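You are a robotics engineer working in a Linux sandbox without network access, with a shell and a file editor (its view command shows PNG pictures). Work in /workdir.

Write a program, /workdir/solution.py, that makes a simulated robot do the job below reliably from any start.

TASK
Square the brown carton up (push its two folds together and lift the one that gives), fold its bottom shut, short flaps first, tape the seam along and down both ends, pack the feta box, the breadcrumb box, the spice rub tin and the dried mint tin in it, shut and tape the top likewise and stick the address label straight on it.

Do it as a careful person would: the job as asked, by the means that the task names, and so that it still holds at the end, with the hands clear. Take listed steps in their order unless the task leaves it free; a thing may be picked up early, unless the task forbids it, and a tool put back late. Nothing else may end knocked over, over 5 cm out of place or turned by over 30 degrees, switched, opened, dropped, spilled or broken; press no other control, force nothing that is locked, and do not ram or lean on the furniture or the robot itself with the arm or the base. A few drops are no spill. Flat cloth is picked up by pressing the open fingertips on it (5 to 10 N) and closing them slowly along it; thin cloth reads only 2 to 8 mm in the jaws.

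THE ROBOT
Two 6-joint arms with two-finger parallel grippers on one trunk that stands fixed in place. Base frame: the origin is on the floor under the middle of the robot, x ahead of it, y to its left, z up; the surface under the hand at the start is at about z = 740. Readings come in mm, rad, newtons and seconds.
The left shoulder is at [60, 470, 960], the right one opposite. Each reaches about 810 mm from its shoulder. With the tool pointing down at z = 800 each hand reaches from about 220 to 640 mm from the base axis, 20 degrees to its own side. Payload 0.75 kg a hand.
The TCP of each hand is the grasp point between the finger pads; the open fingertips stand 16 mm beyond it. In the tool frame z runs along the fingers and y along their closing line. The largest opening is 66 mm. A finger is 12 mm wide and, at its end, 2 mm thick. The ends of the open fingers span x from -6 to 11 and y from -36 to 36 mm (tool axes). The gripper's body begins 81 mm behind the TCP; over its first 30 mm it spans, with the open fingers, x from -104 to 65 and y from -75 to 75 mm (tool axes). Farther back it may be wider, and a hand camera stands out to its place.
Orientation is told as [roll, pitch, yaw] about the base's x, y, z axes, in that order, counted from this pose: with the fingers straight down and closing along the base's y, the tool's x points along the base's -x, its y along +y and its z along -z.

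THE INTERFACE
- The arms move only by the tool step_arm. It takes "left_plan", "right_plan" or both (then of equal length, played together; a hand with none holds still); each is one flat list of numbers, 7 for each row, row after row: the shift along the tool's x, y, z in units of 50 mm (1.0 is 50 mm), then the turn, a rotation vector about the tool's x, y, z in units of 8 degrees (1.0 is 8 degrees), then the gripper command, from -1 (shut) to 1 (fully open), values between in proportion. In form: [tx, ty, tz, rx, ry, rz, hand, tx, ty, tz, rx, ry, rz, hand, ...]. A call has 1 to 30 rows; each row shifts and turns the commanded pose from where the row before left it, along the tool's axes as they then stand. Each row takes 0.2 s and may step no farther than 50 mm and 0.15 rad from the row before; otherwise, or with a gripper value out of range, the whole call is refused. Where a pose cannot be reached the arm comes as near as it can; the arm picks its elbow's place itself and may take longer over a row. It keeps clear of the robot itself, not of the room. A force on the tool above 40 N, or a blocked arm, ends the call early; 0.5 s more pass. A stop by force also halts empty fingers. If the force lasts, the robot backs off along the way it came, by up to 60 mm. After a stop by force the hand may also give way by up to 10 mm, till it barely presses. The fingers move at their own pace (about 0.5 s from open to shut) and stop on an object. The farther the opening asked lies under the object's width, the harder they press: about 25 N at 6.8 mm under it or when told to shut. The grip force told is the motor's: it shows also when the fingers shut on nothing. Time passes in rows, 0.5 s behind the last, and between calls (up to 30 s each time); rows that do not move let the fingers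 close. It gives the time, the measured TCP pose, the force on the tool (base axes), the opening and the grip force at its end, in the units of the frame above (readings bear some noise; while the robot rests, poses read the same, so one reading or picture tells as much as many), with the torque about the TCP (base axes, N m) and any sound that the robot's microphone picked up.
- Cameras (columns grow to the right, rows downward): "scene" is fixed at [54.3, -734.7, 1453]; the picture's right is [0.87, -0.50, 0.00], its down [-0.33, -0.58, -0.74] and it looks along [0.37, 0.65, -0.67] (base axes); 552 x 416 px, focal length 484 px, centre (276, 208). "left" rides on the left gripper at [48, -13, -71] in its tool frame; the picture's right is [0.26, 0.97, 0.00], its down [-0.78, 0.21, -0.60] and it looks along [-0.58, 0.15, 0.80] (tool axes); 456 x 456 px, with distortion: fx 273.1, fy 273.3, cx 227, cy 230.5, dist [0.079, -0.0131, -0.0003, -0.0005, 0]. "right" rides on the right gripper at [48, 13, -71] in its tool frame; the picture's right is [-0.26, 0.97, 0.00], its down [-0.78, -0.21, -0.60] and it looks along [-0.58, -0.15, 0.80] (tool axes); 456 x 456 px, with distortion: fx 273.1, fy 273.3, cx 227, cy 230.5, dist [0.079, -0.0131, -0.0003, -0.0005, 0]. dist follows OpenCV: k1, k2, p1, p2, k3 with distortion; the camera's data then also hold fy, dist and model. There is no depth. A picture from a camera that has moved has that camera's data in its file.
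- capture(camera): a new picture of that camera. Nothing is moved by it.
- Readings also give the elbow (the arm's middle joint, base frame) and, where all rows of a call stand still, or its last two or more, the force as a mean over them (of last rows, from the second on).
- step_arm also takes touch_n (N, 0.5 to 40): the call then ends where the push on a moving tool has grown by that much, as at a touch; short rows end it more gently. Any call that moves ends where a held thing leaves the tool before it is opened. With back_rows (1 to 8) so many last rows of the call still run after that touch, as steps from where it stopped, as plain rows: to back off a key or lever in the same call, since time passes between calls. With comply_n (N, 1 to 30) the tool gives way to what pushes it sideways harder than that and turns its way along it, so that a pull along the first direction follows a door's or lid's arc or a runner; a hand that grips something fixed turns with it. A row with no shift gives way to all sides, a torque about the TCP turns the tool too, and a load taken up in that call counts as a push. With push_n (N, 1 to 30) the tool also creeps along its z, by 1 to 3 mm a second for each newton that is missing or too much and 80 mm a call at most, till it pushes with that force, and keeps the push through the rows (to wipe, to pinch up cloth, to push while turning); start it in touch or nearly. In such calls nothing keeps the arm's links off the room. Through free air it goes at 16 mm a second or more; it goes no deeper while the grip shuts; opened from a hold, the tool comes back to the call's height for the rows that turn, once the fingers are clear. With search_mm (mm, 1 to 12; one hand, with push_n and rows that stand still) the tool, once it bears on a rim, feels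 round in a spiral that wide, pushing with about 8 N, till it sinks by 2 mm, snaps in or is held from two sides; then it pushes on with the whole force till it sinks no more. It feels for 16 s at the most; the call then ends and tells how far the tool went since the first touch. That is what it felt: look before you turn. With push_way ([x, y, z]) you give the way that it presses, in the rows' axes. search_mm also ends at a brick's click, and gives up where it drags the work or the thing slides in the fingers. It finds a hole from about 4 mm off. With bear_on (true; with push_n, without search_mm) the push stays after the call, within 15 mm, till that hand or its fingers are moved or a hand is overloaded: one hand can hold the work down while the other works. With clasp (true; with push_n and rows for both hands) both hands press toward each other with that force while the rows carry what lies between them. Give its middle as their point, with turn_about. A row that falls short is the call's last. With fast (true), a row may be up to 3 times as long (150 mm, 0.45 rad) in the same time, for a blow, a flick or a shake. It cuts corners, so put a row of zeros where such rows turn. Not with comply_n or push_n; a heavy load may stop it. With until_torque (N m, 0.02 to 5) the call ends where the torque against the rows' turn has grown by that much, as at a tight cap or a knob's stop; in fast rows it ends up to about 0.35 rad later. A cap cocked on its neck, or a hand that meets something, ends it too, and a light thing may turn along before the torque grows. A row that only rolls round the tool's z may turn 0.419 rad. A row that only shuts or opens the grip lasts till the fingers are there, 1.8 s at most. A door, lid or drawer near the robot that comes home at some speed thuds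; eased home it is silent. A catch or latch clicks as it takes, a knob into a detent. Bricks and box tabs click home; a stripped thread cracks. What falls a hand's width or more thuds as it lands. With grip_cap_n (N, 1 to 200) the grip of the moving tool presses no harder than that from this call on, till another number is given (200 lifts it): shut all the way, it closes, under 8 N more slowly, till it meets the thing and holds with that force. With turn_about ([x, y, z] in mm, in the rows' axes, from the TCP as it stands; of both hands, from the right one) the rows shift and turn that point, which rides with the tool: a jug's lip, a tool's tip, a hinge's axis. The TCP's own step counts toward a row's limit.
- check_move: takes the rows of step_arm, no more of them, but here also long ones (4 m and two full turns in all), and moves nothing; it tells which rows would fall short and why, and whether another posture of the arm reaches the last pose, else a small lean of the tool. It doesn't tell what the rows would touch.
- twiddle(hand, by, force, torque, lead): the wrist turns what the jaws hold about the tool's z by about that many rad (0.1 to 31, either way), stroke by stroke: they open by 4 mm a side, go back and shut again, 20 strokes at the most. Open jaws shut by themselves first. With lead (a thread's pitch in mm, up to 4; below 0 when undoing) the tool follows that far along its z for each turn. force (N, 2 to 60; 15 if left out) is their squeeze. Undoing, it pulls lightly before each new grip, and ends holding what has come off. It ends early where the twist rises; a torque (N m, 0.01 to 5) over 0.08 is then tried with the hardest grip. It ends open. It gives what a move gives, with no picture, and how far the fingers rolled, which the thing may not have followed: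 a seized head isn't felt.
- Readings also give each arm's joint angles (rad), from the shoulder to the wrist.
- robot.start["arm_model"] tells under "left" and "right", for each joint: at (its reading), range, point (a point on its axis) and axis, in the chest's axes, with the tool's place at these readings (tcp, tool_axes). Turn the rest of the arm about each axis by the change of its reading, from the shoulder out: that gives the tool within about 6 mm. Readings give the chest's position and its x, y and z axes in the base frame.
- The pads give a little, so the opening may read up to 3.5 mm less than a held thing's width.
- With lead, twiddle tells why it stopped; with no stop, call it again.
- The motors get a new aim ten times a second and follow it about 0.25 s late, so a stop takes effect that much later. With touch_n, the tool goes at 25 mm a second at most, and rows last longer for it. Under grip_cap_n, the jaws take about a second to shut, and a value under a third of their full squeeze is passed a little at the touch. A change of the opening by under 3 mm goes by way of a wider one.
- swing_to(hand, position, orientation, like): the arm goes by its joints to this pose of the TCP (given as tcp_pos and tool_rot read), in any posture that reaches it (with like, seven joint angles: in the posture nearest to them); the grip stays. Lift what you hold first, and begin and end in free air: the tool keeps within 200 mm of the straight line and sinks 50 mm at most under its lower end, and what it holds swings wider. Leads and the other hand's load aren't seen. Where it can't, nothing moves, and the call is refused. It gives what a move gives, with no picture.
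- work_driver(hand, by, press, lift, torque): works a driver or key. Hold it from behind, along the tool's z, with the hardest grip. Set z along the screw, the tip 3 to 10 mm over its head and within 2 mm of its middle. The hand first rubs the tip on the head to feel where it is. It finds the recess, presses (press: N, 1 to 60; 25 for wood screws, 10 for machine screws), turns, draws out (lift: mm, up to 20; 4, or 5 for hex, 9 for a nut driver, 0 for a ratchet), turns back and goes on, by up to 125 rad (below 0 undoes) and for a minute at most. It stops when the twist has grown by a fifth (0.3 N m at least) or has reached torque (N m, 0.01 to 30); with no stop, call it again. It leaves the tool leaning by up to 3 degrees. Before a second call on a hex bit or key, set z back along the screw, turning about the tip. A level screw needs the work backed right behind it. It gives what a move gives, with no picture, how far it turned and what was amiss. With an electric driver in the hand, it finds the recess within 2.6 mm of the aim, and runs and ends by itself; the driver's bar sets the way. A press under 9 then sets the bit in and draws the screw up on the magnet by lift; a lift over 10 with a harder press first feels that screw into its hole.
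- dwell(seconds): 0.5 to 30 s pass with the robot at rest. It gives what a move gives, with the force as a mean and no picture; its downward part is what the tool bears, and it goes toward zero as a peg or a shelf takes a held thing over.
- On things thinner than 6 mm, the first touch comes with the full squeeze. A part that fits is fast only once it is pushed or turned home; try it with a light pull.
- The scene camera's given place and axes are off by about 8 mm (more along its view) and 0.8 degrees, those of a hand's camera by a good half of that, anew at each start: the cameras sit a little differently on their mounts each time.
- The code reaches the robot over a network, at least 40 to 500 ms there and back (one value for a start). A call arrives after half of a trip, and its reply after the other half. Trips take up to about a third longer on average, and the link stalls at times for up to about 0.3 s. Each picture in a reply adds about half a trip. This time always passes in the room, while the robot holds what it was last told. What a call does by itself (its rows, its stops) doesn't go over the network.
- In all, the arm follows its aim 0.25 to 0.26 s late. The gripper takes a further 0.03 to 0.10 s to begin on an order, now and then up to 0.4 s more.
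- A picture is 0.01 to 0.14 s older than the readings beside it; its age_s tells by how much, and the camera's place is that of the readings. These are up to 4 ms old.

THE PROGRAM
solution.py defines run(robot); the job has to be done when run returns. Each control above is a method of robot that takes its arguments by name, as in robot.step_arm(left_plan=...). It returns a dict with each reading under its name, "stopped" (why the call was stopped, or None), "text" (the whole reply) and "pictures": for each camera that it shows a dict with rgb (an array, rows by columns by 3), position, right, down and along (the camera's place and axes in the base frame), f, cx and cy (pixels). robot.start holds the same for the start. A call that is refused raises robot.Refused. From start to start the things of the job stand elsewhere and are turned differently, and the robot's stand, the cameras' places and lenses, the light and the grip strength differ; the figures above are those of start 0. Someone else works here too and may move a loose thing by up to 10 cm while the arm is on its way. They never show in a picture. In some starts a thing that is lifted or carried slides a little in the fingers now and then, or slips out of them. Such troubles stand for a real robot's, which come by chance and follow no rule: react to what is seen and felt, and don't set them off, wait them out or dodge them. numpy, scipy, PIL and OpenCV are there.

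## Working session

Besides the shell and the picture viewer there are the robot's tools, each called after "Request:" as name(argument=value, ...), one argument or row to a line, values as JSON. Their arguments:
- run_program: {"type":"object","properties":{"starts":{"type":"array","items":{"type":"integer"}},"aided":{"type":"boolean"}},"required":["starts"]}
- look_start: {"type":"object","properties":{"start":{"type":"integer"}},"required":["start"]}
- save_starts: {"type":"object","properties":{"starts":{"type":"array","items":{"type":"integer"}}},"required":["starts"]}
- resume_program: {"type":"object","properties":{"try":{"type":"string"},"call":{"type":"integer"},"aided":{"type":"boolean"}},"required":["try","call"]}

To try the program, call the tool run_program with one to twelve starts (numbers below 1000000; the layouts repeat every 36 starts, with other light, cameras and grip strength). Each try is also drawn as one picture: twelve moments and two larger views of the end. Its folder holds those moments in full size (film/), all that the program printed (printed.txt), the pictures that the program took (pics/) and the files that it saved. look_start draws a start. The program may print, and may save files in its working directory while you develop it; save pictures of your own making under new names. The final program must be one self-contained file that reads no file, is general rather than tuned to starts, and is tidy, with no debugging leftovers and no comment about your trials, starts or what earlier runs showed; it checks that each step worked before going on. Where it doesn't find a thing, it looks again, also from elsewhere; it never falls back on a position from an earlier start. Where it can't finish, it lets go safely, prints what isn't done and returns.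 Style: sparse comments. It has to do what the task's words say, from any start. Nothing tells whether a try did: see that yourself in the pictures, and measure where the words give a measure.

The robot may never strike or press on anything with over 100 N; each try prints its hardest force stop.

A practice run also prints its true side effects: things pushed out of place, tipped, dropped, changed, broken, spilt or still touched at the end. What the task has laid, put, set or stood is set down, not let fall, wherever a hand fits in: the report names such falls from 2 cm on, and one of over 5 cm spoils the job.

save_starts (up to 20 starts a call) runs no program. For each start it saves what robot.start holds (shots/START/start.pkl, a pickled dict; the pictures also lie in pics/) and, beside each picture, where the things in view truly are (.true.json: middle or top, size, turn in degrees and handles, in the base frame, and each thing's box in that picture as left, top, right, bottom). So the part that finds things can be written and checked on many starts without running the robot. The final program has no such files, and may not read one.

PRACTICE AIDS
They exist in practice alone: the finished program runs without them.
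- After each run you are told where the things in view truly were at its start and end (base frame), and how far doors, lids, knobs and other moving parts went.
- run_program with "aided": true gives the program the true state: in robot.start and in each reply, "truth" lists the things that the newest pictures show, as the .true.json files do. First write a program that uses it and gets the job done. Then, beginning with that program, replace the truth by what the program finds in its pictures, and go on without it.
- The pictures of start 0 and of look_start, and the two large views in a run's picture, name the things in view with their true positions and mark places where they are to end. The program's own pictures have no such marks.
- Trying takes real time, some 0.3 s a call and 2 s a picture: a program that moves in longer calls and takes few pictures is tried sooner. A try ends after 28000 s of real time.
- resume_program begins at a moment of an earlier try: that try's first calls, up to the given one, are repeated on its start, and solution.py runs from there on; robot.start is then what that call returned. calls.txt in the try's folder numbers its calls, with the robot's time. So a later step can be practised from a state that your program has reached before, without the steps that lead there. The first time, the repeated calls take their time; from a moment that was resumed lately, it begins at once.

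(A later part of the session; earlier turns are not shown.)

```bash
cd /workdir && cat src/calib.py src/see.py
```

```text
ERROR_SPREAD = np.r_[np.radians([1.2, 0.4, 0.5, 2.5, 1.5, 3.0]), [4.0] * 3, np.radians([0.45] * 3), [1.0, 1.0, 2.0]]


def finger_mask(view):
    """255 where the open fingers leave the picture free."""
    dark = (cv2.blur(view.rgb, (3, 3)).max(2) < 75).astype(np.uint8)
    dark[:150] = 0
    dark = cv2.morphologyEx(dark, cv2.MORPH_OPEN, np.ones((9, 9)))
    _, parts = cv2.connectedComponents(dark)
    border = np.unique(np.r_[parts[:, 0], parts[:, -1], parts[-1]])
    return np.where(np.isin(parts, border[border > 0]), 0, 255).astype(np.uint8)


TOPS = {'blue': 784.0, 'yellow': 788.0, 'red': 786.0, 'green': 790.0, 'white': 815.0}


def colours(view):
    hue, sat, val = cv2.split(cv2.cvtColor(cv2.blur(view.rgb, (2, 2)), cv2.COLOR_RGB2HSV).astype(int))
    lit = val > 50
    return {'white': (sat < 45) & (val > 170),
            'blue': lit & (hue > 98) & (hue < 125) & (sat > 80),
            'yellow': lit & (hue >= 20) & (hue < 32) & (sat > 150),
            'red': lit & ((hue < 6) | (hue > 172)) & (sat > 110),
            'green': lit & (hue > 45) & (hue < 85) & (sat > 70)}


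def level_features(view):
    """SIFT features of the picture as laid onto the level of the goods."""
    scale, level, corner = 0.9, 775.0, A([220.0, -700.0])
    grid = np.stack(np.meshgrid(np.arange(620), np.arange(1330)), -1) * scale + corner
    P = np.dstack([grid, np.full(grid.shape[:2], level)])
    uv = view.project(P).astype(np.float32)
    flat = cv2.remap(cv2.cvtColor(view.rgb, cv2.COLOR_RGB2GRAY), uv, None, cv2.INTER_CUBIC)
    free = cv2.remap(finger_mask(view), uv, None, cv2.INTER_NEAREST)
    free[((P - view.p) @ view.R[:, 2] < 50) | (np.linalg.norm(P - view.p, axis=2) > 620)] = 0
    keys, codes = cv2.SIFT_create(1500, contrastThreshold=0.015).detectAndCompute(flat, cv2.erode(free, np.ones((17, 17))))
    if len(keys) < 10:
        return None
    xy = A([k.pt for k in keys]) * scale + corner
    rays = (np.column_stack([xy, np.full(len(xy), level)]) - view.p) @ view.R
    at = np.clip(view.project(np.column_stack([xy, np.full(len(xy), level)])).astype(int), 0, view.w - 1)
    height = np.full(len(xy), np.nan)
    for name, mask in colours(view).items():
        if name in TOPS:
            height[cv2.blur(mask.astype(np.float32), (15, 15))[at[:, 1], at[:, 0]] > 0.35] = TOPS[name]
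    return dict(xy=xy, height=height, seen=rays[:, :2] / rays[:, 2:], codes=codes, angle=A([k.angle for k in keys]))


def feature_tracks(features):
    parent = {}

    def root(a):
        while parent.setdefault(a, a) != a:
            a = parent[a]
        return a

    matcher = cv2.BFMatcher()
    for i, a in enumerate(features):
        for j, b in enumerate(features[:i]):
            if a is None or b is None:
                continue
            pairs = A([(m.queryIdx, m.trainIdx) for m, n in matcher.knnMatch(a['codes'], b['codes'], 2)
                       if m.distance < 0.75 * n.distance], int).reshape(-1, 2)
            near = np.linalg.norm(a['xy'][pairs[:, 0]] - b['xy'][pairs[:, 1]], axis=1) < 120
            upright = np.abs((a['angle'][pairs[:, 0]] - b['angle'][pairs[:, 1]] + 180) % 360 - 180) < 25
            pairs = pairs[near & upright]
            if len(pairs) < 12:
                continue
            _, good = cv2.findEssentialMat(a['seen'][pairs[:, 0]], b['seen'][pairs[:, 1]], np.eye(3), cv2.RANSAC, 0.99, 0.004)
            if good is not None and good.sum() >= 10:
                for m, n in pairs[good.ravel() > 0]:
                    parent[root((i, m))] = root((j, n))
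    groups = {}
    for key in list(parent):
        groups.setdefault(root(key), []).append(key)
    return [g for g in groups.values() if len({i for i, _ in g}) == len(g) > 1]


def camera_jacobian(view):
    """How the camera's place and turn change with the arm's 15 errors."""
    _, R, P, axes = chain(view.arm.hand, view.shot[0] + view.arm.offset)
    J = np.zeros((6, 15))
    J[:3, :6], J[3:, :6] = np.cross(axes, view.p - view.arm.stand - P).T, axes.T
    J[:3, 6:9] = J[3:, 9:12] = R
    J[:3, 12:] = np.eye(3)
    return J


def adjust(arms, views, features):
    """Fits joint offsets and camera mounts to the features; returns the errors' covariance."""
    tracks = feature_tracks(features)
    if len(tracks) < 30:
        return np.diag(np.tile(ERROR_SPREAD, 2) ** 2)
    cam = A([i for g in tracks for i, _ in g])
    point = A([k for k, g in enumerate(tracks) for _ in g])
    seen = A([features[i]['seen'][m] for g in tracks for i, m in g])
    X = A([[*np.mean([features[i]['xy'][m] for i, m in g], 0), 770.0] for g in tracks])
    height = A([np.median([features[i]['height'][m] for i, m in g]) for g in tracks])
    prior = np.tile(ERROR_SPREAD, 2) ** -2.0
    for scale in (30, 20, 10, 6, 4, 3, 2, 1.5, 1, 1, 0.7, 0.7, 0.6, 0.6):
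        JV = np.zeros((len(views), 6, 30))
        for k, view in enumerate(views):
            first = 15 * arms.index(view.arm)
            JV[k, :, first:first + 15] = camera_jacobian(view)
        R, w = A([v.R for v in views])[cam], X[point] - A([v.p for v in views])[cam]
        Y = np.einsum('nij,ni->nj', R, w)
        Y[:, 2] = np.maximum(Y[:, 2], 30)
        miss = (Y[:, :2] / Y[:, 2:] - seen) * 273
        JX = np.zeros((len(cam), 2, 3))
        JX[:, 0, 0] = JX[:, 1, 1] = 1 / Y[:, 2]
        JX[:, :, 2] = -Y[:, :2] / Y[:, 2:] ** 2
        weight = 2 / np.sqrt(1 + (miss ** 2).sum(1) / scale ** 2)
        JX = 273 * weight[:, None, None] * JX @ R.transpose(0, 2, 1)
        JE = np.concatenate([-JX, np.cross(JX, w[:, None])], 2) @ JV[cam]
        miss *= weight[:, None]
        V, W, g = np.tile(np.eye(3) * 1e-4, (len(X), 1, 1)), np.zeros((len(X), 30, 3)), np.zeros((len(X), 3))
        np.add.at(V, point, JX.transpose(0, 2, 1) @ JX)
        np.add.at(W, point, JE.transpose(0, 2, 1) @ JX)
        np.add.at(g, point, np.einsum('nij,ni->nj', JX, miss))
        if scale < 3:
            above = np.nan_to_num(X[:, 2] - height, nan=1e3)
            firm = 1.5 / (1 + (above / (3 * scale)) ** 2) ** 2
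            V[:, 2, 2] += firm
            g[:, 2] += firm * above
        Vi = np.linalg.inv(V)
        errors = np.concatenate([np.r_[a.offset, a.mount, a.stand] for a in arms])
        H = np.einsum('nia,nib->ab', JE, JE) - np.einsum('nak,nbk->ab', W @ Vi, W) + np.diag(prior)
        step = -np.linalg.solve(H, np.einsum('nia,ni->a', JE, miss) - np.einsum('nak,nk->a', W @ Vi, g) + prior * errors)
        X -= np.einsum('nij,nj->ni', Vi, g + np.einsum('nak,a->nk', W, step))
        for arm, e in zip(arms, (errors + step).reshape(2, 15)):
            arm.goal = arm.goal + e[:6] - arm.offset
            arm.offset, arm.mount, arm.stand = e[:6], e[6:12], e[12:]
        for view in views:
            view.p, view.R = view.arm.camera(view.shot)
    return np.linalg.inv(H)


SURVEY = {'left': [[36, 42, 50, 27, 95, 50], [19, 11, 94, 38, 62, 94], [43, 15, 95, 27, 37, 122],
                   [30, -31, 143, 61, 26, 66], [13, 35, 68, 44, 108, -9], [75, 0, 112, -40, 88, -19]],
          'right': [[27, 37, 57, 52, 84, 67], [39, 17, 79, 23, 47, 136], [62, 50, 33, 2, 63, 136],
                    [58, 23, 90, 44, 25, 50], [58, 38, 48, -25, 73, -81], [72, 45, 46, -34, 111, -21]]}


def calibrate(rig):
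    """The hands look at the table from many postures; that tells where they truly are."""
    views = []
    rig.swing_to(rig.right, PARKED)
    rig.swing_to(rig.left, np.radians(SURVEY['left'][0]))
    for arm in (rig.left, rig.right):
        for k, posture in enumerate(SURVEY[arm.hand]):
            plans = {arm: arm.swing([np.radians(posture)], speed=42)}
            if k == 0 and arm is rig.right:
                plans[rig.left] = rig.left.swing([PARKED], speed=42)
                plans[arm] = arm.wait(4) + plans[arm]
            rig.play(plans, rest=1)
            views.append(rig.look(arm))
    adjust([rig.left, rig.right], views, [level_features(v) for v in views])
    return views
def look_at(rig, arm, target, distance, options):
    """A picture of the target, clear of the fingers, from the first good (lean, heading, roll)."""
    sight = camera_frame(arm.hand)[0] + unit([-0.33, -0.08 * SIDE[arm.hand], 0.94]) * distance
    poses = {(k, h, roll): lean(k, heading(h), roll) for k, h, roll in options}
    ways = {option: [Stop(target - R @ sight, R, 1.0)] * 2 for option, R in poses.items()}
    rig.travel(arm, rig.choose(arm, ways, (), enough=15)[1], 1.0, speed=42, rest=1)
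    return rig.look(arm)


def placed_at(points, poses):
    """The points, turned and shifted by each of the poses (x, y, degrees)."""
    poses = np.asarray(poses, float)
    poses = poses.reshape(poses.shape[:-1] + (1,) * (points.ndim - 1) + (3,))
    c, s = np.cos(np.radians(poses[..., 2])), np.sin(np.radians(poses[..., 2]))
    x, y, z = np.moveaxis(points, -1, 0)
    return np.stack(np.broadcast_arrays(poses[..., 0] + c * x - s * y, poses[..., 1] + s * x + c * y, z), -1)


def pose_grid(pose, reach, step):
    lines = [c + np.arange(-(r // s), r // s + 1) * s for c, r, s in zip(pose, reach, step)]
    return np.stack(np.meshgrid(*lines), -1).reshape(-1, 3)


def climb(score, pose, step, rounds):
    """The best pose nearby and its score, by ever smaller steps."""
    step = A(step, float)
    for _ in range(rounds):
        for _ in range(12):
            poses = np.vstack([pose, pose_grid(pose, step, step + (step == 0))])
            scores = score(poses)
            pose = poses[scores.argmax()]
            if scores.argmax() == 0:
                break
        step /= 2
    return pose, scores.max()


@functools.lru_cache(16)
def edge_maps(view, spread):
    """How much more than its surroundings each pixel looks like an edge, for eight directions."""
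    light = np.log(cv2.GaussianBlur(view.rgb.astype(np.float32), (0, 0), 0.9) + 12)
    gx, gy = cv2.Sobel(light, -1, 1, 0) / 8, cv2.Sobel(light, -1, 0, 1) / 8
    steps = [np.linalg.norm(gy * math.cos(a) - gx * math.sin(a), axis=2) for a in np.arange(8) * math.pi / 8]
    free = cv2.erode(finger_mask(view), np.ones((9 + spread,) * 2), borderValue=0) > 0
    maps = []
    for across, along in zip(steps, steps[4:] + steps[:4]):
        edge = np.maximum(across - 0.7 * along, 0)
        edge = cv2.dilate(edge / (edge + 0.035), np.ones((spread, spread)))
        maps.append((edge - cv2.blur(edge, (25 + 2 * spread,) * 2)) * free)
    return A(maps)


def edge_score(views, lines, poses, spread=1, gap=9.0):
    """How well the lines (pairs of points) lie on edges in the pictures, for each pose."""
    pieces = [np.linspace(a, b, 2 + int(np.linalg.norm(b - a) / gap)) for a, b in lines]
    first = np.concatenate([np.arange(len(p)) < len(p) - 1 for p in pieces]).nonzero()[0]
    P, total, seen = placed_at(np.vstack(pieces), poses), 0.0, 0.0
    for view in views:
        uv = view.project(P)
        (du, dv), (u, v) = np.moveaxis(uv[:, first + 1] - uv[:, first], -1, 0), np.moveaxis(uv[:, first + 1] + uv[:, first], -1, 0) / 2
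        way = np.round(np.arctan2(dv, du) * 8 / math.pi) % 8
        found = map_coordinates(edge_maps(view, spread), [way, v, u], order=int(spread == 1))
        total, seen = total + found.sum(1), seen + (found != 0).sum(1)
    return total / np.maximum(seen, len(first) * (0.4 + 0.3 * len(views)))


def fit_edges(views, lines, guess, reach):
    """The pose within reach of the guess at which the lines fit best, and its score."""
    size = max(4, round(max(reach[:2]) / 16))
    poses = pose_grid(guess, reach, (size, size, size / 2))
    coarse = np.concatenate([edge_score(views, lines, part, size | 1, 22) for part in np.array_split(poses, 1 + len(poses) // 3000)])
    fits = []
    for _ in range(6):
        best = poses[coarse.argmax()]
        coarse[(np.abs(poses - best) <= (2 * size, 2 * size, size)).all(1)] = -1
        best = climb(lambda p: edge_score(views, lines, p, 3), best, (3, 3, 1.5), 1)[0]
        fits.append(climb(lambda p: edge_score(views, lines, p), best, (1.5, 1.5, 0.8), 3))
    return max(fits, key=lambda fit: fit[1])


def sleeve_lines(angle):
    """The edges that show while the lying carton's walls stand at the angle."""
    rise = 160 * A([math.cos(math.radians(angle)), 0, math.sin(math.radians(angle))])
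    left, foot = A([-196, 0, TABLE + 6]), A([36, 0, TABLE + 6])
    top, right = left + rise + 2 * EZ, foot + rise + EZ
    rims = [(left, top), (top, right)] + [(foot, right)] * (angle > 20)
    lines = [[a + unit(b - a) * 4 + 130.5 * k * EY, b - unit(b - a) * 4 + 130.5 * k * EY] for a, b in rims for k in (-1, 1)]
    lines += [[p - 48 * EY, p + 48 * EY] for p in [left, right] + [top] * (angle > 20) + [foot - 5 * EZ] * (angle > 60)]
    slots = [left + 3 * EX, right - 3 * EX, top + 4 * EX, top - unit(rise) * 2]
    return A(lines + [[p + 55 * k * EY, p + 126 * k * EY] for p in slots for k in (-1, 1)])


def flap_lines(level, long, sign, angle):
    half, hinge, z = (112, 81, level + 4) if long else (76, 116, level)
    root, tip = [A([sign * (hinge - r * math.sin(math.radians(angle))), 0, z + r * math.cos(math.radians(angle))]) for r in (12, 80)]
    lines = A([[tip - half * EY, tip + half * EY]] + [[root + k * half * EY, tip + k * half * EY] for k in (-1, 1)])
    return lines[..., [1, 0, 2]] if long else lines


def carton_lines(z, short, long):
    """The edges of the standing carton that show from above: its rim at level z, its flaps at these angles."""
    lines = [[(118 * i, 83 * j, z - 90), (118 * i, 83 * j, z - 4)] for i in (-1, 1) for j in (-1, 1)]
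    for sign, a, b in zip((-1, 1), short, long):
        lines += list(flap_lines(z, False, sign, a)) if a < 75 else [[(117 * sign, -80, z + 5), (117 * sign, 80, z + 5)]]
        lines += list(flap_lines(z, True, sign, b)) if b < 75 else []
        lines += [] if -20 < b < 30 else [[(-114, 82.5 * sign, z + 6), (114, 82.5 * sign, z + 6)]]
    return A(lines)


@functools.lru_cache(64)
def tint(view, colour):
    """1 where the picture has the colour, -1 where it hasn't, 0 behind the fingers or in glare."""
    rgb = cv2.blur(view.rgb, (3, 3))
    hue, sat, val = cv2.split(cv2.cvtColor(rgb, cv2.COLOR_RGB2HSV).astype(int))
    chroma = np.ptp(rgb, axis=2)
    wood = np.median(np.r_[hue[(hue > 12) & (hue < 20) & (sat > 70) & (val > 100)], [16] * 3000])
    mask = {'blue': (hue > 98) & (hue < 125) & (chroma > 16) & ((sat > 45) | (val > 130)),
            'yellow': (hue > wood + 2) & (hue < 33) & (chroma > 55) & (sat > 90),
            'red': ((hue < 8) | (hue > 170)) & (chroma > 35) & (sat > 70),
            'green': (hue > 33) & (hue < 88) & (chroma > 14),
            'white': (val > 150) & (sat < 72)}[colour].astype(np.uint8)
    mask = cv2.morphologyEx(cv2.morphologyEx(mask, cv2.MORPH_OPEN, np.ones((3, 3))), cv2.MORPH_CLOSE, np.ones((7, 7)))
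    for patch in cv2.findContours(mask, cv2.RETR_EXTERNAL, cv2.CHAIN_APPROX_SIMPLE)[0]:
        hull = cv2.convexHull(patch)
        if colour != 'white' and cv2.contourArea(patch) > 0.6 * cv2.contourArea(hull):
            cv2.fillConvexPoly(mask, hull, 1)
    known = (cv2.erode(finger_mask(view), np.ones((5, 5))) > 0) & ((val < 240) | (sat > 90))
    return np.where(mask > 0, 1.0, -1.0 * known)


def patches(views, colour, level, near, reach):
    """Places on the level where patches of the colour lie, the largest first."""
    found = []
    for view in views:
        _, _, stats, middles = cv2.connectedComponentsWithStats((tint(view, colour) > 0).astype(np.uint8))
        for pixels, middle in zip(stats[1:, 4], middles[1:]):
            P = view.on_level(middle, level)[0]
            area = pixels * (np.linalg.norm(P - view.p) / view.f[0]) ** 2
            if 500 < area < 16000 and (np.abs(P[:2] - near[:2]) < reach).all():
                found.append((-area, *P[:2]))
    places = []
    for _, x, y in sorted(found):
        if all(math.hypot(x - a, y - b) > 22 for a, b in places):
            places.append((x, y))
    return places[:8]


def covered(view, sums, solid, poses):
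    """The sum over the solid's outline of the map whose running row sums are given."""
    uv = view.project(placed_at(solid, poses))
    ring = uv[:, cv2.convexHull(uv[0].astype(np.float32), returnPoints=False)[:, 0]]
    step = np.roll(ring, -1, 1) - ring
    u, v = np.moveaxis(ring[:, :, None] + step[:, :, None] * np.arange(0.05, 1, 0.1)[:, None], -1, 0)
    return (map_coordinates(sums, [v + 1, u + 0.5], order=1, mode='nearest').mean(2) * step[..., 1]).sum(1)


def prism(x, y, z, round_off=False):
    """Points round a block or an upright cylinder, and round a wider one."""
    a = np.radians(np.arange(0, 360, 20))
    ring = np.column_stack([np.cos(a), np.sin(a)]) if round_off else A([(1, 1), (1, -1), (-1, -1), (-1, 1)])
    middle, half = np.mean([x, y], 1), np.ptp([x, y], axis=1) / 2
    return [A([(*p, level) for p in middle + ring * (half + more) for level in z]) for more in (0, 9)]


def fit_colour(views, colour, prisms, guesses, turn=12.0):
    """The pose at which the prisms best cover the colour and nothing else; and how well, up to 1."""
    maps = {view: [np.pad(m, 1).cumsum(1) for m in (tint(view, colour), np.abs(tint(view, colour)))] for view in views}
    best = None, 0.0
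    for guess in map(A, guesses):
        areas = {}
        for view in views:
            outlines = [placed_at(outer, guess) for _, outer in prisms]
            if ((np.vstack(outlines) - view.p) @ view.R[:, 2]).min() > 25:
                area = sum(cv2.contourArea(cv2.convexHull(view.project(P).astype(np.float32))) for P in outlines)
                if sum(covered(view, maps[view][1], outer, [guess])[0] for _, outer in prisms) > 0.45 * area:
                    areas[view] = area

        def score(poses):
            return sum((2 * covered(view, maps[view][0], inner, poses) - covered(view, maps[view][0], outer, poses)) / area
                       for view, area in areas.items() for inner, outer in prisms) / len(areas)

        if areas:
            best = max(best, climb(score, guess, (8, 8, turn), 5), key=lambda fit: fit[1])
    return best
```

```bash
cd /workdir && cat src/things.py src/square.py
```

```text
class Thing:
    """Something on the table. Its pose is x, y and the heading of its length; e and n are its level axes."""
    sure, period, height, half = 0.5, 360, 30.0, 50.0

    def __init__(self, name, pose):
        self.name, self.moved = name, 0.0
        self.place(pose)

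    def place(self, pose):
        self.pose = A(pose, float)
        self.centre, self.turn = A([pose[0], pose[1], TABLE]), float(pose[2])
        self.e, self.n, self.axes = heading(self.turn), heading(self.turn + 90), rot(EZ, self.turn)

    def at(self, x, y, z):
        return self.centre + self.axes @ A([x, y, z])

    def solids(self, *spans):
        return [box.moved(self.at(0, 0, 0), self.axes) for box in spans]

    def sight(self, views, reach):
        """Takes the pose from the views if they show the thing within reach."""
        pose, score = self.find(views, reach)
        if score > self.sure:
            turn = wrap(pose[2] - self.turn, self.period)
            self.moved = math.dist(pose[:2], self.pose[:2]) + abs(math.radians(turn)) * self.half
            self.place([pose[0], pose[1], self.turn + turn])
        return score > self.sure


class Sleeve(Thing):
    """The carton before it stands up. x runs from the left fold to the right one, from its middle when flat."""
    sure, half = 0.17, 150.0

    def __init__(self, pose, angle=0.0):
        super().__init__('carton', pose)
        self.angle = angle

    @property
    def height(self):
        return 10 + 160 * math.sin(math.radians(self.angle))

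    def boxes(self):
        shift = 160 * math.cos(math.radians(self.angle))
        return self.solids(span((min(-198, shift - 198), max(40, shift + 38)), (-131, 131), (0, self.height)))

    def find(self, views, reach):
        if reach > 200:
            return fit_edges(views, sleeve_lines(self.angle), self.pose, (150, reach, 180))
        return fit_edges(views, sleeve_lines(self.angle), self.pose, (reach, reach, 8 + reach / 9))

    def gauge(self, views):
        """Finds how far the walls stand up, and where; returns how well that fits."""
        fits = {a: Sleeve(self.pose, a).find(views, 150) for a in (0, 18, 40, 65, 90)}
        rough = max(fits, key=lambda a: fits[a][1])
        fits = {a: Sleeve(fits[rough][0], a).find(views, 36) for a in range(rough - 12, rough + 13, 6) if 0 <= a <= 96}
        angle = max(fits, key=lambda a: fits[a][1])
        if fits[angle][1] > self.sure:
            self.angle = angle
            self.place(fits[angle][0])
        return fits[angle][1]


RIM = {'bottom': 177.5, 'top': 100.5}
LID = 8.0
SPREAD = -52.0


class Carton(Thing):
    """x runs along the seam to the right, y across it, z up from the creases of the upper short flaps."""
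    sure, period, half = 0.19, 180, 120.0

    def __init__(self, pose, side, short=0.0, long=0.0):
        super().__init__('carton', pose)
        self.side, self.height, self.short, self.long = side, RIM[side], [short] * 2, [long] * 2

    def at(self, x, y, z):
        return super().at(x, y, z + self.height)

    def block(self, above):
        return self.solids(span((-119, 119), (-84, 84), (-self.height, above)))

    def walls(self):
        walls = self.solids(*[span((-118, 118), (80 * k, 84 * k), (-self.height, 4)) for k in (-1, 1)],
                            *[span((115 * k, 119 * k), (-80, 80), (-self.height, 0)) for k in (-1, 1)])
        flap = span((-2, 2), (-80, 80), (0, 81))
        return walls + [flap.moved(self.at(117 * k, 0, 0), self.axes @ rot(EY, -k * a)) for k, a in zip((-1, 1), self.short)]

    def long_flaps(self):
        flap = span((-117, 117), (-2, 2), (0, 81))
        return [flap.moved(self.at(0, 82 * k, 4), self.axes @ rot(EX, k * a)) for k, a in zip((-1, 1), self.long)]

    def boxes(self):
        return self.walls() + self.long_flaps()

    def find(self, views, reach):
        return fit_edges(views, carton_lines(TABLE + self.height, self.short, self.long), self.pose, (reach, reach, 8 + reach / 9))

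    def flap_angle(self, views, long, sign):
        """90 if the flap doesn't stand out."""
        angles = np.arange(-90 if long else -30, 70, 3)
        scores = [edge_score(views, flap_lines(TABLE + self.height, long, sign, a), self.pose[None], 3)[0] for a in angles]
        return float(angles[np.argmax(scores)]) if max(scores) > 0.23 else 90.0

    def gauge(self, views):
        """Finds how the flaps stand, and the carton; returns how well that fits."""
        pose, score = self.find(views, 120)
        for short, long in ((0, 0), (0, SPREAD), (90, 0), (90, SPREAD), (90, 52), (90, 90)) if score < 0.24 else ():
            pose, score = max((pose, score), Carton(self.pose, self.side, short, long).find(views, 120), key=lambda fit: fit[1])
        if score > self.sure:
            self.place(pose)
            self.short, self.long = ([self.flap_angle(views, long, sign) for sign in (-1, 1)] for long in (False, True))
        return score


class Item(Thing):
    """One of the goods; floor is the level that it stands on."""

    def __init__(self, name, colour, size):
        super().__init__(name, (400, 130, 0))
        self.colour, self.size, self.round, self.floor = colour, A(size, float), size[0] == size[1], BOARD
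        self.period, self.half = 180, 0.0 if self.round else size[0] / 2

    @property
    def foot(self):
        return self.centre + EZ * (self.floor - TABLE)

    def boxes(self):
        return [Box(self.foot + EZ * self.size[2] / 2, self.axes, self.size)]

    def find(self, views, reach):
        a, b, height = self.size
        shape = [prism((-a / 2, a / 2), (-b / 2, b / 2), (self.floor, self.floor + height), self.round)]
        turns = [self.turn] if self.round else [self.turn, self.turn + 60, self.turn - 60]
        guesses = [(x, y, turn) for x, y in patches(views, self.colour, self.floor + 0.7 * height, self.pose, reach) for turn in turns]
        return fit_colour(views, self.colour, shape, guesses, 0 if self.round else 12)

    def headings(self):
        return [self.turn + k for k in (range(0, 360, 30) if self.round else (0, 180))]

    def hold(self, foot, toward, grip, height=0.0, force=0.0):
        """The hand's stop for the item at foot; grip is its lean and how far ahead of the middle it holds."""
        return Stop(foot + EZ * (self.size[2] - 2 + height) + heading(toward) * grip[1], lean(grip[0], heading(toward)), None, -EZ * force)

    def way(self, foot, toward, grip, height=90):
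        return [self.hold(foot, toward, grip, z)._replace(grip=1.0) for z in (height, 0)]


BOARD = 748.0
GOODS = [('feta box', 'blue', (85, 52, 36)), ('breadcrumb box', 'yellow', (90, 50, 40)),
         ('spice rub tin', 'red', (54, 54, 38)), ('dried mint tin', 'green', (50, 50, 42))]
ROLLER = A([141.0, -47.5, 0.0])
GUN_HOLD = A([-42.0, -16.5, -7.0])
GUN_GRIP = tool_axes([math.sin(math.radians(40)), 0, -math.cos(math.radians(40))], y=-EY)
GUN_PLAY = 0.002
GUN_SHAPE = [span((-18, 89), (-43, 63), (-29, 29)), span((-153, -18), (-28, -5), (-17, 17)), span((89, 153), (-60, -5), (-29, 29))]
GUN_RED = [prism((-153, -24), (-26.7, -6.3), (751, 787)), prism((-2, 73), (-27.5, 47.5), (795, 796), True)]


class Gun(Thing):
    """x runs from the handle to the roller, z through the roll; hold and grip are the hand's pose on it."""
    half = 100.0

    def __init__(self):
        super().__init__('tape gun', (450, -540, 0))
        self.hold, self.grip, self.home = GUN_HOLD, GUN_GRIP, None

    def at(self, x, y, z):
        return super().at(x, y, z + 29)

    def boxes(self):
        return self.solids(*GUN_SHAPE)

    def find(self, views, reach):
        hubs = patches(views, 'red', 797, self.pose, reach + 40)
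        guesses = [(*(hub - rot(EZ, turn)[:2, :2] @ (35.5, 10)), turn) for hub in hubs for turn in range(-180, 180, 20)]
        return fit_colour(views, 'red', GUN_RED, guesses, 6)

    def over(self, height, force=0.0):
        return Stop(self.at(*self.hold) + EZ * height, self.axes @ self.grip, None, -EZ * force)

    def correct(self, shift, droop):
        """Takes in that the roller lies so far along z, and that the nose has sunk by the angle."""
        back = rot(EY, -droop)
        self.hold, self.grip = ROLLER + back @ (self.hold - ROLLER - EZ * shift), back @ self.grip

    def load(self, arm):
        arm.load, arm.tip = (0.45, (A([10, 0, 0]) - self.hold) @ self.grip), (ROLLER - self.hold) @ self.grip
        arm.held = (np.vstack([box.edges(25) for box in GUN_SHAPE]) - self.hold) @ self.grip

    def on(self, box, x, z, tilt, along=0.0, up=0.0):
        """The roller at x, z over the lid, the handle tilted ahead, pushing along the run and up."""
        ahead, g = -box.e, math.radians(tilt)
        down, side = -EZ * math.cos(g) - ahead * math.sin(g), np.cross(EZ, ahead)
        axes, push = np.column_stack([down, np.cross(side, down), side]), ahead * along + EZ * up
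        twist = GUN_PLAY * np.cross(ROLLER - self.hold, push @ axes)[2]
        return Stop(box.at(x, 0, LID + z) + axes @ (self.hold - ROLLER), axes @ rot(EZ, twist) @ self.grip, None, push)

    def run(self, box, *points):
        return [self.on(box, *point) for point in points]


class Label(Thing):
    """It lies on its feeder, with the end that points to the robot standing out."""
    period = 180

    def __init__(self, pose=(590, 80, 0), height=75.0):
        super().__init__('address label', pose)
        self.height = height

    def boxes(self):
        return self.solids(span((-33, 85), (-60, 60), (0, 75)))

    def find(self, views, reach):
        level = TABLE + self.height
        guesses = [(x, y, self.turn + k) for x, y in patches(views, 'white', level, self.pose, reach) for k in (0, 60, -60)]
        return fit_colour(views, 'white', [prism((-57, 57), (-38, 38), (level,))], guesses)


def leaflet_boxes(views):
    """The leaflet that leans behind the work, if it shows."""
    strip = [[A([(x, k * (210 + more), TABLE + 1.39 * max(x, 0)) for x in (-more, 70) for k in (-1, 1)]) for more in (0, 16)]]
    pose, score = fit_colour(views, 'white', strip, [(x, y, 0) for x in (630, 680, 730) for y in (-150, -270, -390)], 6)
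    sheet = span((0, 10), (-215, 215), (0, 330))
    return [sheet.moved(A([*pose[:2], TABLE]), rot(EZ, pose[2]) @ rot(EY, 36))] if score > 0.3 else []


def views_of(rig, thing):
    """Pictures of the thing from one place after another."""
    near, far = sorted(rig.arms.values(), key=lambda arm: math.dist(shoulder(arm.hand), thing.centre))
    looks = [(near, 310, 0, 0, 0), (far, 330, 0, 0, 0), (near, 370, 50, 0, 0), (near, 370, -50, 0, 0),
             (near, 330, 0, 0, 150), (near, 330, 0, 0, -150), (near, 330, 0, 120, 0), (far, 400, 25, -100, 0)]
    for arm, distance, swing, x, y in looks:
        target = thing.centre + A([x, y, thing.height])
        toward = bearing(target - shoulder(arm.hand)) + swing
        options = [(k, toward + h, roll) for k in (28, 38, 18, 48, 58, 8) for h in (0, 20, -20) for roll in (0, 180)]
        if arm.load is None:
            with contextlib.suppress(NoRoom):
                yield look_at(rig, arm, target, distance, options)


def locate(rig, thing, views=(), reach=120.0):
    """Finds the thing in the views, or else in more of them from elsewhere; returns them all."""
    views, more = list(views), views_of(rig, thing)
    while not (views and thing.sight(views, reach)):
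        view = next(more, None)
        if view is None:
            raise Failed(f'the {thing.name} is not in sight')
        views.append(view)
        reach += 25 * (len(views) > 2)
    rig.world[thing.name] = thing.boxes()
    return views


def inspect(rig, *states):
    """Looks at the carton from two sides at least; returns the one of these states that it is in, and the views."""
    views, rig.world['carton'] = [], [box for state in states for box in state.boxes()]
    for view in views_of(rig, states[0]):
        views.append(view)
        if len(views) > 1:
            scores = [state.gauge(views) for state in states]
            best = states[np.argmax(scores)]
            if max(scores) > best.sure and best.sight(views, 12):
                rig.world['carton'] = best.boxes()
                return best, views
    raise Failed('the carton is not in sight')


def confirm(rig, thing, arms, slack):
    """A last look before the hands close in."""
    views = [rig.look(arm) for arm in arms]
    if not thing.sight(views, 130):
        back_off(rig)
        locate(rig, thing)
        raise Failed(f'the {thing.name} did not show from close by')
    rig.world[thing.name] = thing.boxes()
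    if thing.moved > slack:
        raise Failed(f'the {thing.name} has been moved')


def survey(rig):
    """Finds the carton, the goods, the tape gun and the label."""
    views = calibrate(rig)
    sleeve, goods, gun, label = Sleeve((440, -250, -90)), [Item(*data) for data in GOODS], Gun(), Label()
    for target, toward in (((640, -300), 15), ((440, -300), 25), ((440, -560), -10)):
        options = [(k, toward + h, 0) for k in (0, 10, 20) for h in (0, 20, -20)]
        views.append(look_at(rig, rig.right, A([*target, TABLE]), 370, options))
    rig.world['leaflet'] = leaflet_boxes(views)
    for thing, reach in [(item, 280) for item in goods] + [(label, 220), (gun, 260), (sleeve, 240)]:
        locate(rig, thing, views, reach)
    middle = np.mean([item.centre for item in goods], 0)
    rig.world['board'] = [span((-112, 112), (-112, 112), (0, 8)).moved(middle, goods[0].axes)]
    return sleeve, goods, gun, label
def room_for(rig, *things):
    """Least clearance of the carton, in any of these places, from everything else."""
    return clearance(np.vstack([box.edges(20) for thing in things for box in thing.boxes()]), rig.obstacles('carton'))


def between(first, last, angle=0.0):
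    steps = 2 + int(max(math.dist(first.pose[:2], last.pose[:2]) / 25, abs(first.turn - last.turn) / 6))
    return [Sleeve(pose, angle) for pose in np.linspace(first.pose, last.pose, steps)]


def behind_fold(sleeve, hold, gap=0.0, up=2.0, force=0.0, down=0.0):
    """The shut left hand on the table behind the left fold; hold is its lean, heading and roll."""
    R = lean(hold[0], heading(sleeve.turn + hold[1]), hold[2])
    return at(sleeve.at(-198 - gap, 0, up), R, SHUT, sleeve.e * force - EZ * down, MID)


def on_fold(sleeve, tilt, angle, gap=0.0, up=0.0, force=0.0, along=0.0):
    """The open right hand on the right fold, which swings round the foot of its wall."""
    spoke, ahead = (sleeve.axes @ rot(EY, -a) @ EX for a in (angle, angle + 90))
    R = lean(np.interp(angle, [60, 90, 160], [tilt, 15, 5]), -sleeve.e)
    return at(sleeve.at(36, 0, 3.7 + up) + spoke * (161 + gap), R, grip_for(56), ahead * along - spoke * force)


def squaring_ends(rig):
    """Places with room to bend the carton over, each with the left hand's hold there; the best first."""
    ends = []
    for x, y, turn in ((400, -144, -88), (385, -165, -85), (350, -150, -70), (370, -185, -80), (325, -160, -60), (340, -200, -70), (310, -195, -55)):
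        end = Sleeve((*(A([x, y]) + 198 * heading(turn)[:2]), turn), 50)
        ways = {hold: [behind_fold(end, hold, *gap) for gap in ((0, 2), (25, 17), (70, 140))] for hold in ((48, 20, -90), (44, 10, -90), (44, 0, -90), (44, -10, -90))}
        score, hold = max((min(12, rig.rate(rig.left, way, ('carton', 'table', 'arm'))[0]), hold) for hold, way in ways.items())
        ends.append((min(score, room_for(rig, end)), end, hold))
    return sorted(ends, key=lambda entry: -entry[0])


def squaring_plan(rig, sleeve, ends):
    """How the carton can be squared from where it lies: score, left hold, right tilt, end place and left hold there."""
    def rate(arm, stops):
        return min(12, rig.rate(arm, stops, ('carton', 'table', 'arm'))[0])

    angle = max(2, sleeve.angle)
    holds = [(k, h, -90) for k in ((35, 40, 29) if angle < 55 else (46,)) for h in (20, 5, 35, -10)]
    holds = [(rate(rig.left, [behind_fold(sleeve, hold, 12, 60), behind_fold(sleeve, hold)]), hold) for hold in holds]
    score, hold = max(holds, key=lambda pair: pair[0])
    best = -99.0, None
    for limit, end, last in ends if score > 0 else ():
        limit = min(limit, score, room_for(rig, *between(sleeve, end, max(50, angle))[1:]))
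        if limit > best[0]:
            limit = min(limit, rate(rig.left, [behind_fold(sleeve, hold), behind_fold(end, last)]))
        for tilt in (25, 16) if limit > best[0] else ():
            arc = [on_fold(sleeve, tilt, angle, 10, 60), on_fold(sleeve, tilt, angle, 10, -4), on_fold(sleeve, tilt, max(50, angle))]
            arc += [on_fold(end, tilt, a) for a in (50, 90, 136)]
            best = max(best, (min(limit, rate(rig.right, arc)), (hold, tilt, end, last)), key=lambda pair: pair[0])
    return best


def drag_ways(rig, path):
    """For each hand, ways to press on the flat carton while it follows the path."""
    ways = {}
    for arm, spots, tools in ((rig.left, [(x, y) for x in (-160, -100) for y in (-70, 0, 70, -105)], [(k, -65, roll) for k in (35, 40) for roll in (0, -90)]),
                              (rig.right, [(140, 40), (140, -40), (60, -60)], [(k, 20, 0) for k in (0, 20)])):
        for spot, (k, h, roll) in ((spot, tool) for tool in tools for spot in spots):
            presses = [at(s.at(*spot, 10), lean(k, heading(h), roll), SHUT, -EZ * 10, UNDER) for s in path]
            way = [Stop(presses[0].p + EZ * 45, presses[0].R, SHUT), *presses]
            if rig.rate(arm, way, ('carton', 'table', 'arm'))[0] > 6:
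                ways[arm] = way
                break
    return ways


def drag(rig, ways):
    for arm, way in ways.items():
        rig.travel(arm, rig.choose(arm, {0: way})[1], SHUT)
    rig.settle(*ways, tolerance=2.0)
    for stops in (lambda way: way[1:2], lambda way: way[2:], lambda way: [Stop(way[-1].p + EZ * 45, way[-1].R)]):
        if len(ways) == 2:
            rig.both(list(zip(stops(ways[rig.left]), stops(ways[rig.right]))), 8)
        else:
            rig.go(rig.right, *stops(ways[rig.right]), speed=8)


def slide_to_better_place(rig, sleeve, ends):
    """Drags the flat carton to the nearest place where it can be squared, or at least toward one."""
    def effort(goal):
        return math.dist(goal.pose[:2], sleeve.pose[:2]) + 2 * abs(goal.turn - sleeve.turn)

    turns = [sleeve.turn] + [sleeve.turn + wrap(turn - sleeve.turn) for turn in range(-100, -39, 12)]
    goals = sorted((Sleeve((x, y, turn)) for x in range(370, 491, 20) for y in range(-400, -179, 20) for turn in turns), key=effort)
    least, partly = min(6.0, room_for(rig, sleeve) - 2), None
    for goal in goals:
        if goal.at(-198, 0, 0)[0] < 290 or room_for(rig, goal) < 12 or squaring_plan(rig, goal, ends)[0] < 11:
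            continue
        for via in (goal, Sleeve((*goal.pose[:2], sleeve.turn)), Sleeve((*sleeve.pose[:2], goal.turn))):
            path = between(sleeve, via) + between(via, goal)[1:]
            if room_for(rig, *path) < least:
                continue
            ways = drag_ways(rig, path)
            if len(ways) == 2 or (rig.right in ways and goal.turn == sleeve.turn):
                return drag(rig, ways)
            if partly is None and via.turn == sleeve.turn and effort(via) > 25:
                partly = {rig.right: drag_ways(rig, between(sleeve, via))[rig.right]} if rig.right in ways else None
    if partly is None:
        raise NoRoom('there is no room to square the carton')
    drag(rig, partly)


def open_sleeve(rig, sleeve, plan, offset):
    """Pushes the folds together, lifts the right one and bends the walls over, so that they stay square."""
    left, right = rig.left, rig.right
    (hold, tilt, end, last), first = plan, max(2, sleeve.angle)
    for arm, way in ((left, [behind_fold(sleeve, hold, 12, 60), behind_fold(sleeve, hold), behind_fold(end, last)]),
                     (right, [on_fold(sleeve, tilt, first, 10, 60), *[on_fold(end, tilt, a) for a in (50, 90, 136)]])):
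        rig.travel(arm, rig.choose(arm, {0: way})[1], way[0].grip)
    confirm(rig, sleeve, (left, right), 20)
    rig.both([(behind_fold(sleeve, hold, 11, 12), on_fold(sleeve, tilt, first, 10, 6))], 15)
    rig.settle(left, right, tolerance=1.5)
    rig.both([(behind_fold(sleeve, hold, 10, -2, 0, 5), on_fold(sleeve, tilt, first, 10, -11 if first < 10 else 3))], 4)
    low, high = (np.clip((arm.pose[0] + arm.pose[1] @ tip)[2] - TABLE, -5, 5) for arm, tip in ((left, MID + EY * 2), (right, UNDER)))
    high = (high if first < 10 else 0) + offset - 0.3

    def pair(where, hold, angle, force=None):
        force = force or np.interp(angle, [10, 25, 35, 50, 70, 85], [14, 10, 7, 4, 5, 9])
        stop = on_fold(where, tilt, angle, 0, high, force, 2.3)
        return behind_fold(where, hold, 0, low + 2, -stop.push @ where.e), stop

    rig.go(right, on_fold(sleeve, tilt, first, 7, high), speed=3)
    rig.settle(right, tolerance=0.7)
    rig.both([(behind_fold(sleeve, hold, 0, low - 1, force, 2.5), on_fold(sleeve, tilt, first, 0, high, force))
              for force in (5, np.interp(first, [10, 35], [14, 7]))], 4)
    rig.both([pair(sleeve, hold, first + a) for a in (2, 4, 6)], 4)
    half = max(50, first + 6)
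    for angles in np.split(np.linspace(first + 8, half, 11), [4]):
        rig.both([pair(sleeve, hold, a) for a in angles], 12)
        if np.linalg.norm(right.miss) > 12:
            raise Failed('the fold did not give')
    slide = between(sleeve, end)
    rig.both([pair(where, mix, half) for where, mix in zip(slide, np.linspace(hold, last, len(slide)))], 12)
    sleeve.place(end.pose)
    rig.both([pair(end, last, a) for a in np.linspace(half, 85, 10)], 12)
    rig.both([pair(end, last, 88, 20)], 4)
    rig.go(left, behind_fold(end, last, 14, low + 2), speed=2)
    sleeve.angle = 90.0
    rig.world['carton'] = sleeve.boxes()
    rig.go(left, behind_fold(end, last, 25, 17), behind_fold(end, last, 70, 140))
    rig.travel(left, PARKED)
    rig.go(right, *[on_fold(end, tilt, a, 0, high, np.interp(a, [85, 100, 120, 160], [20, 16, 9, 5]), 2.3) for a in range(91, 137, 3)], speed=10)
    rig.call('dwell', seconds=7)
    rig.go(right, *[on_fold(end, tilt, a, np.interp(a, [92, 120], [1.5, 0]), high, np.interp(a, [112, 120], [0, 3])) for a in range(132, 91, -4)], speed=8)
    withdraw(rig, right, end.e * 60 + EZ * 30)


def square_up(rig, sleeve):
    offsets = iter((0, -1.5, 1.5, -3, 3, 0, -1, 1))
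    for _ in range(12):
        with recovering(rig):
            ends = squaring_ends(rig)
            score, plan = squaring_plan(rig, sleeve, ends)
            if score < 7 and sleeve.angle < 10:
                slide_to_better_place(rig, sleeve, ends)
            elif plan:
                open_sleeve(rig, sleeve, plan, next(offsets, 0))
        inspect(rig, sleeve)
        if sleeve.angle > 80:
            return
    raise Failed('the carton does not square up')
```

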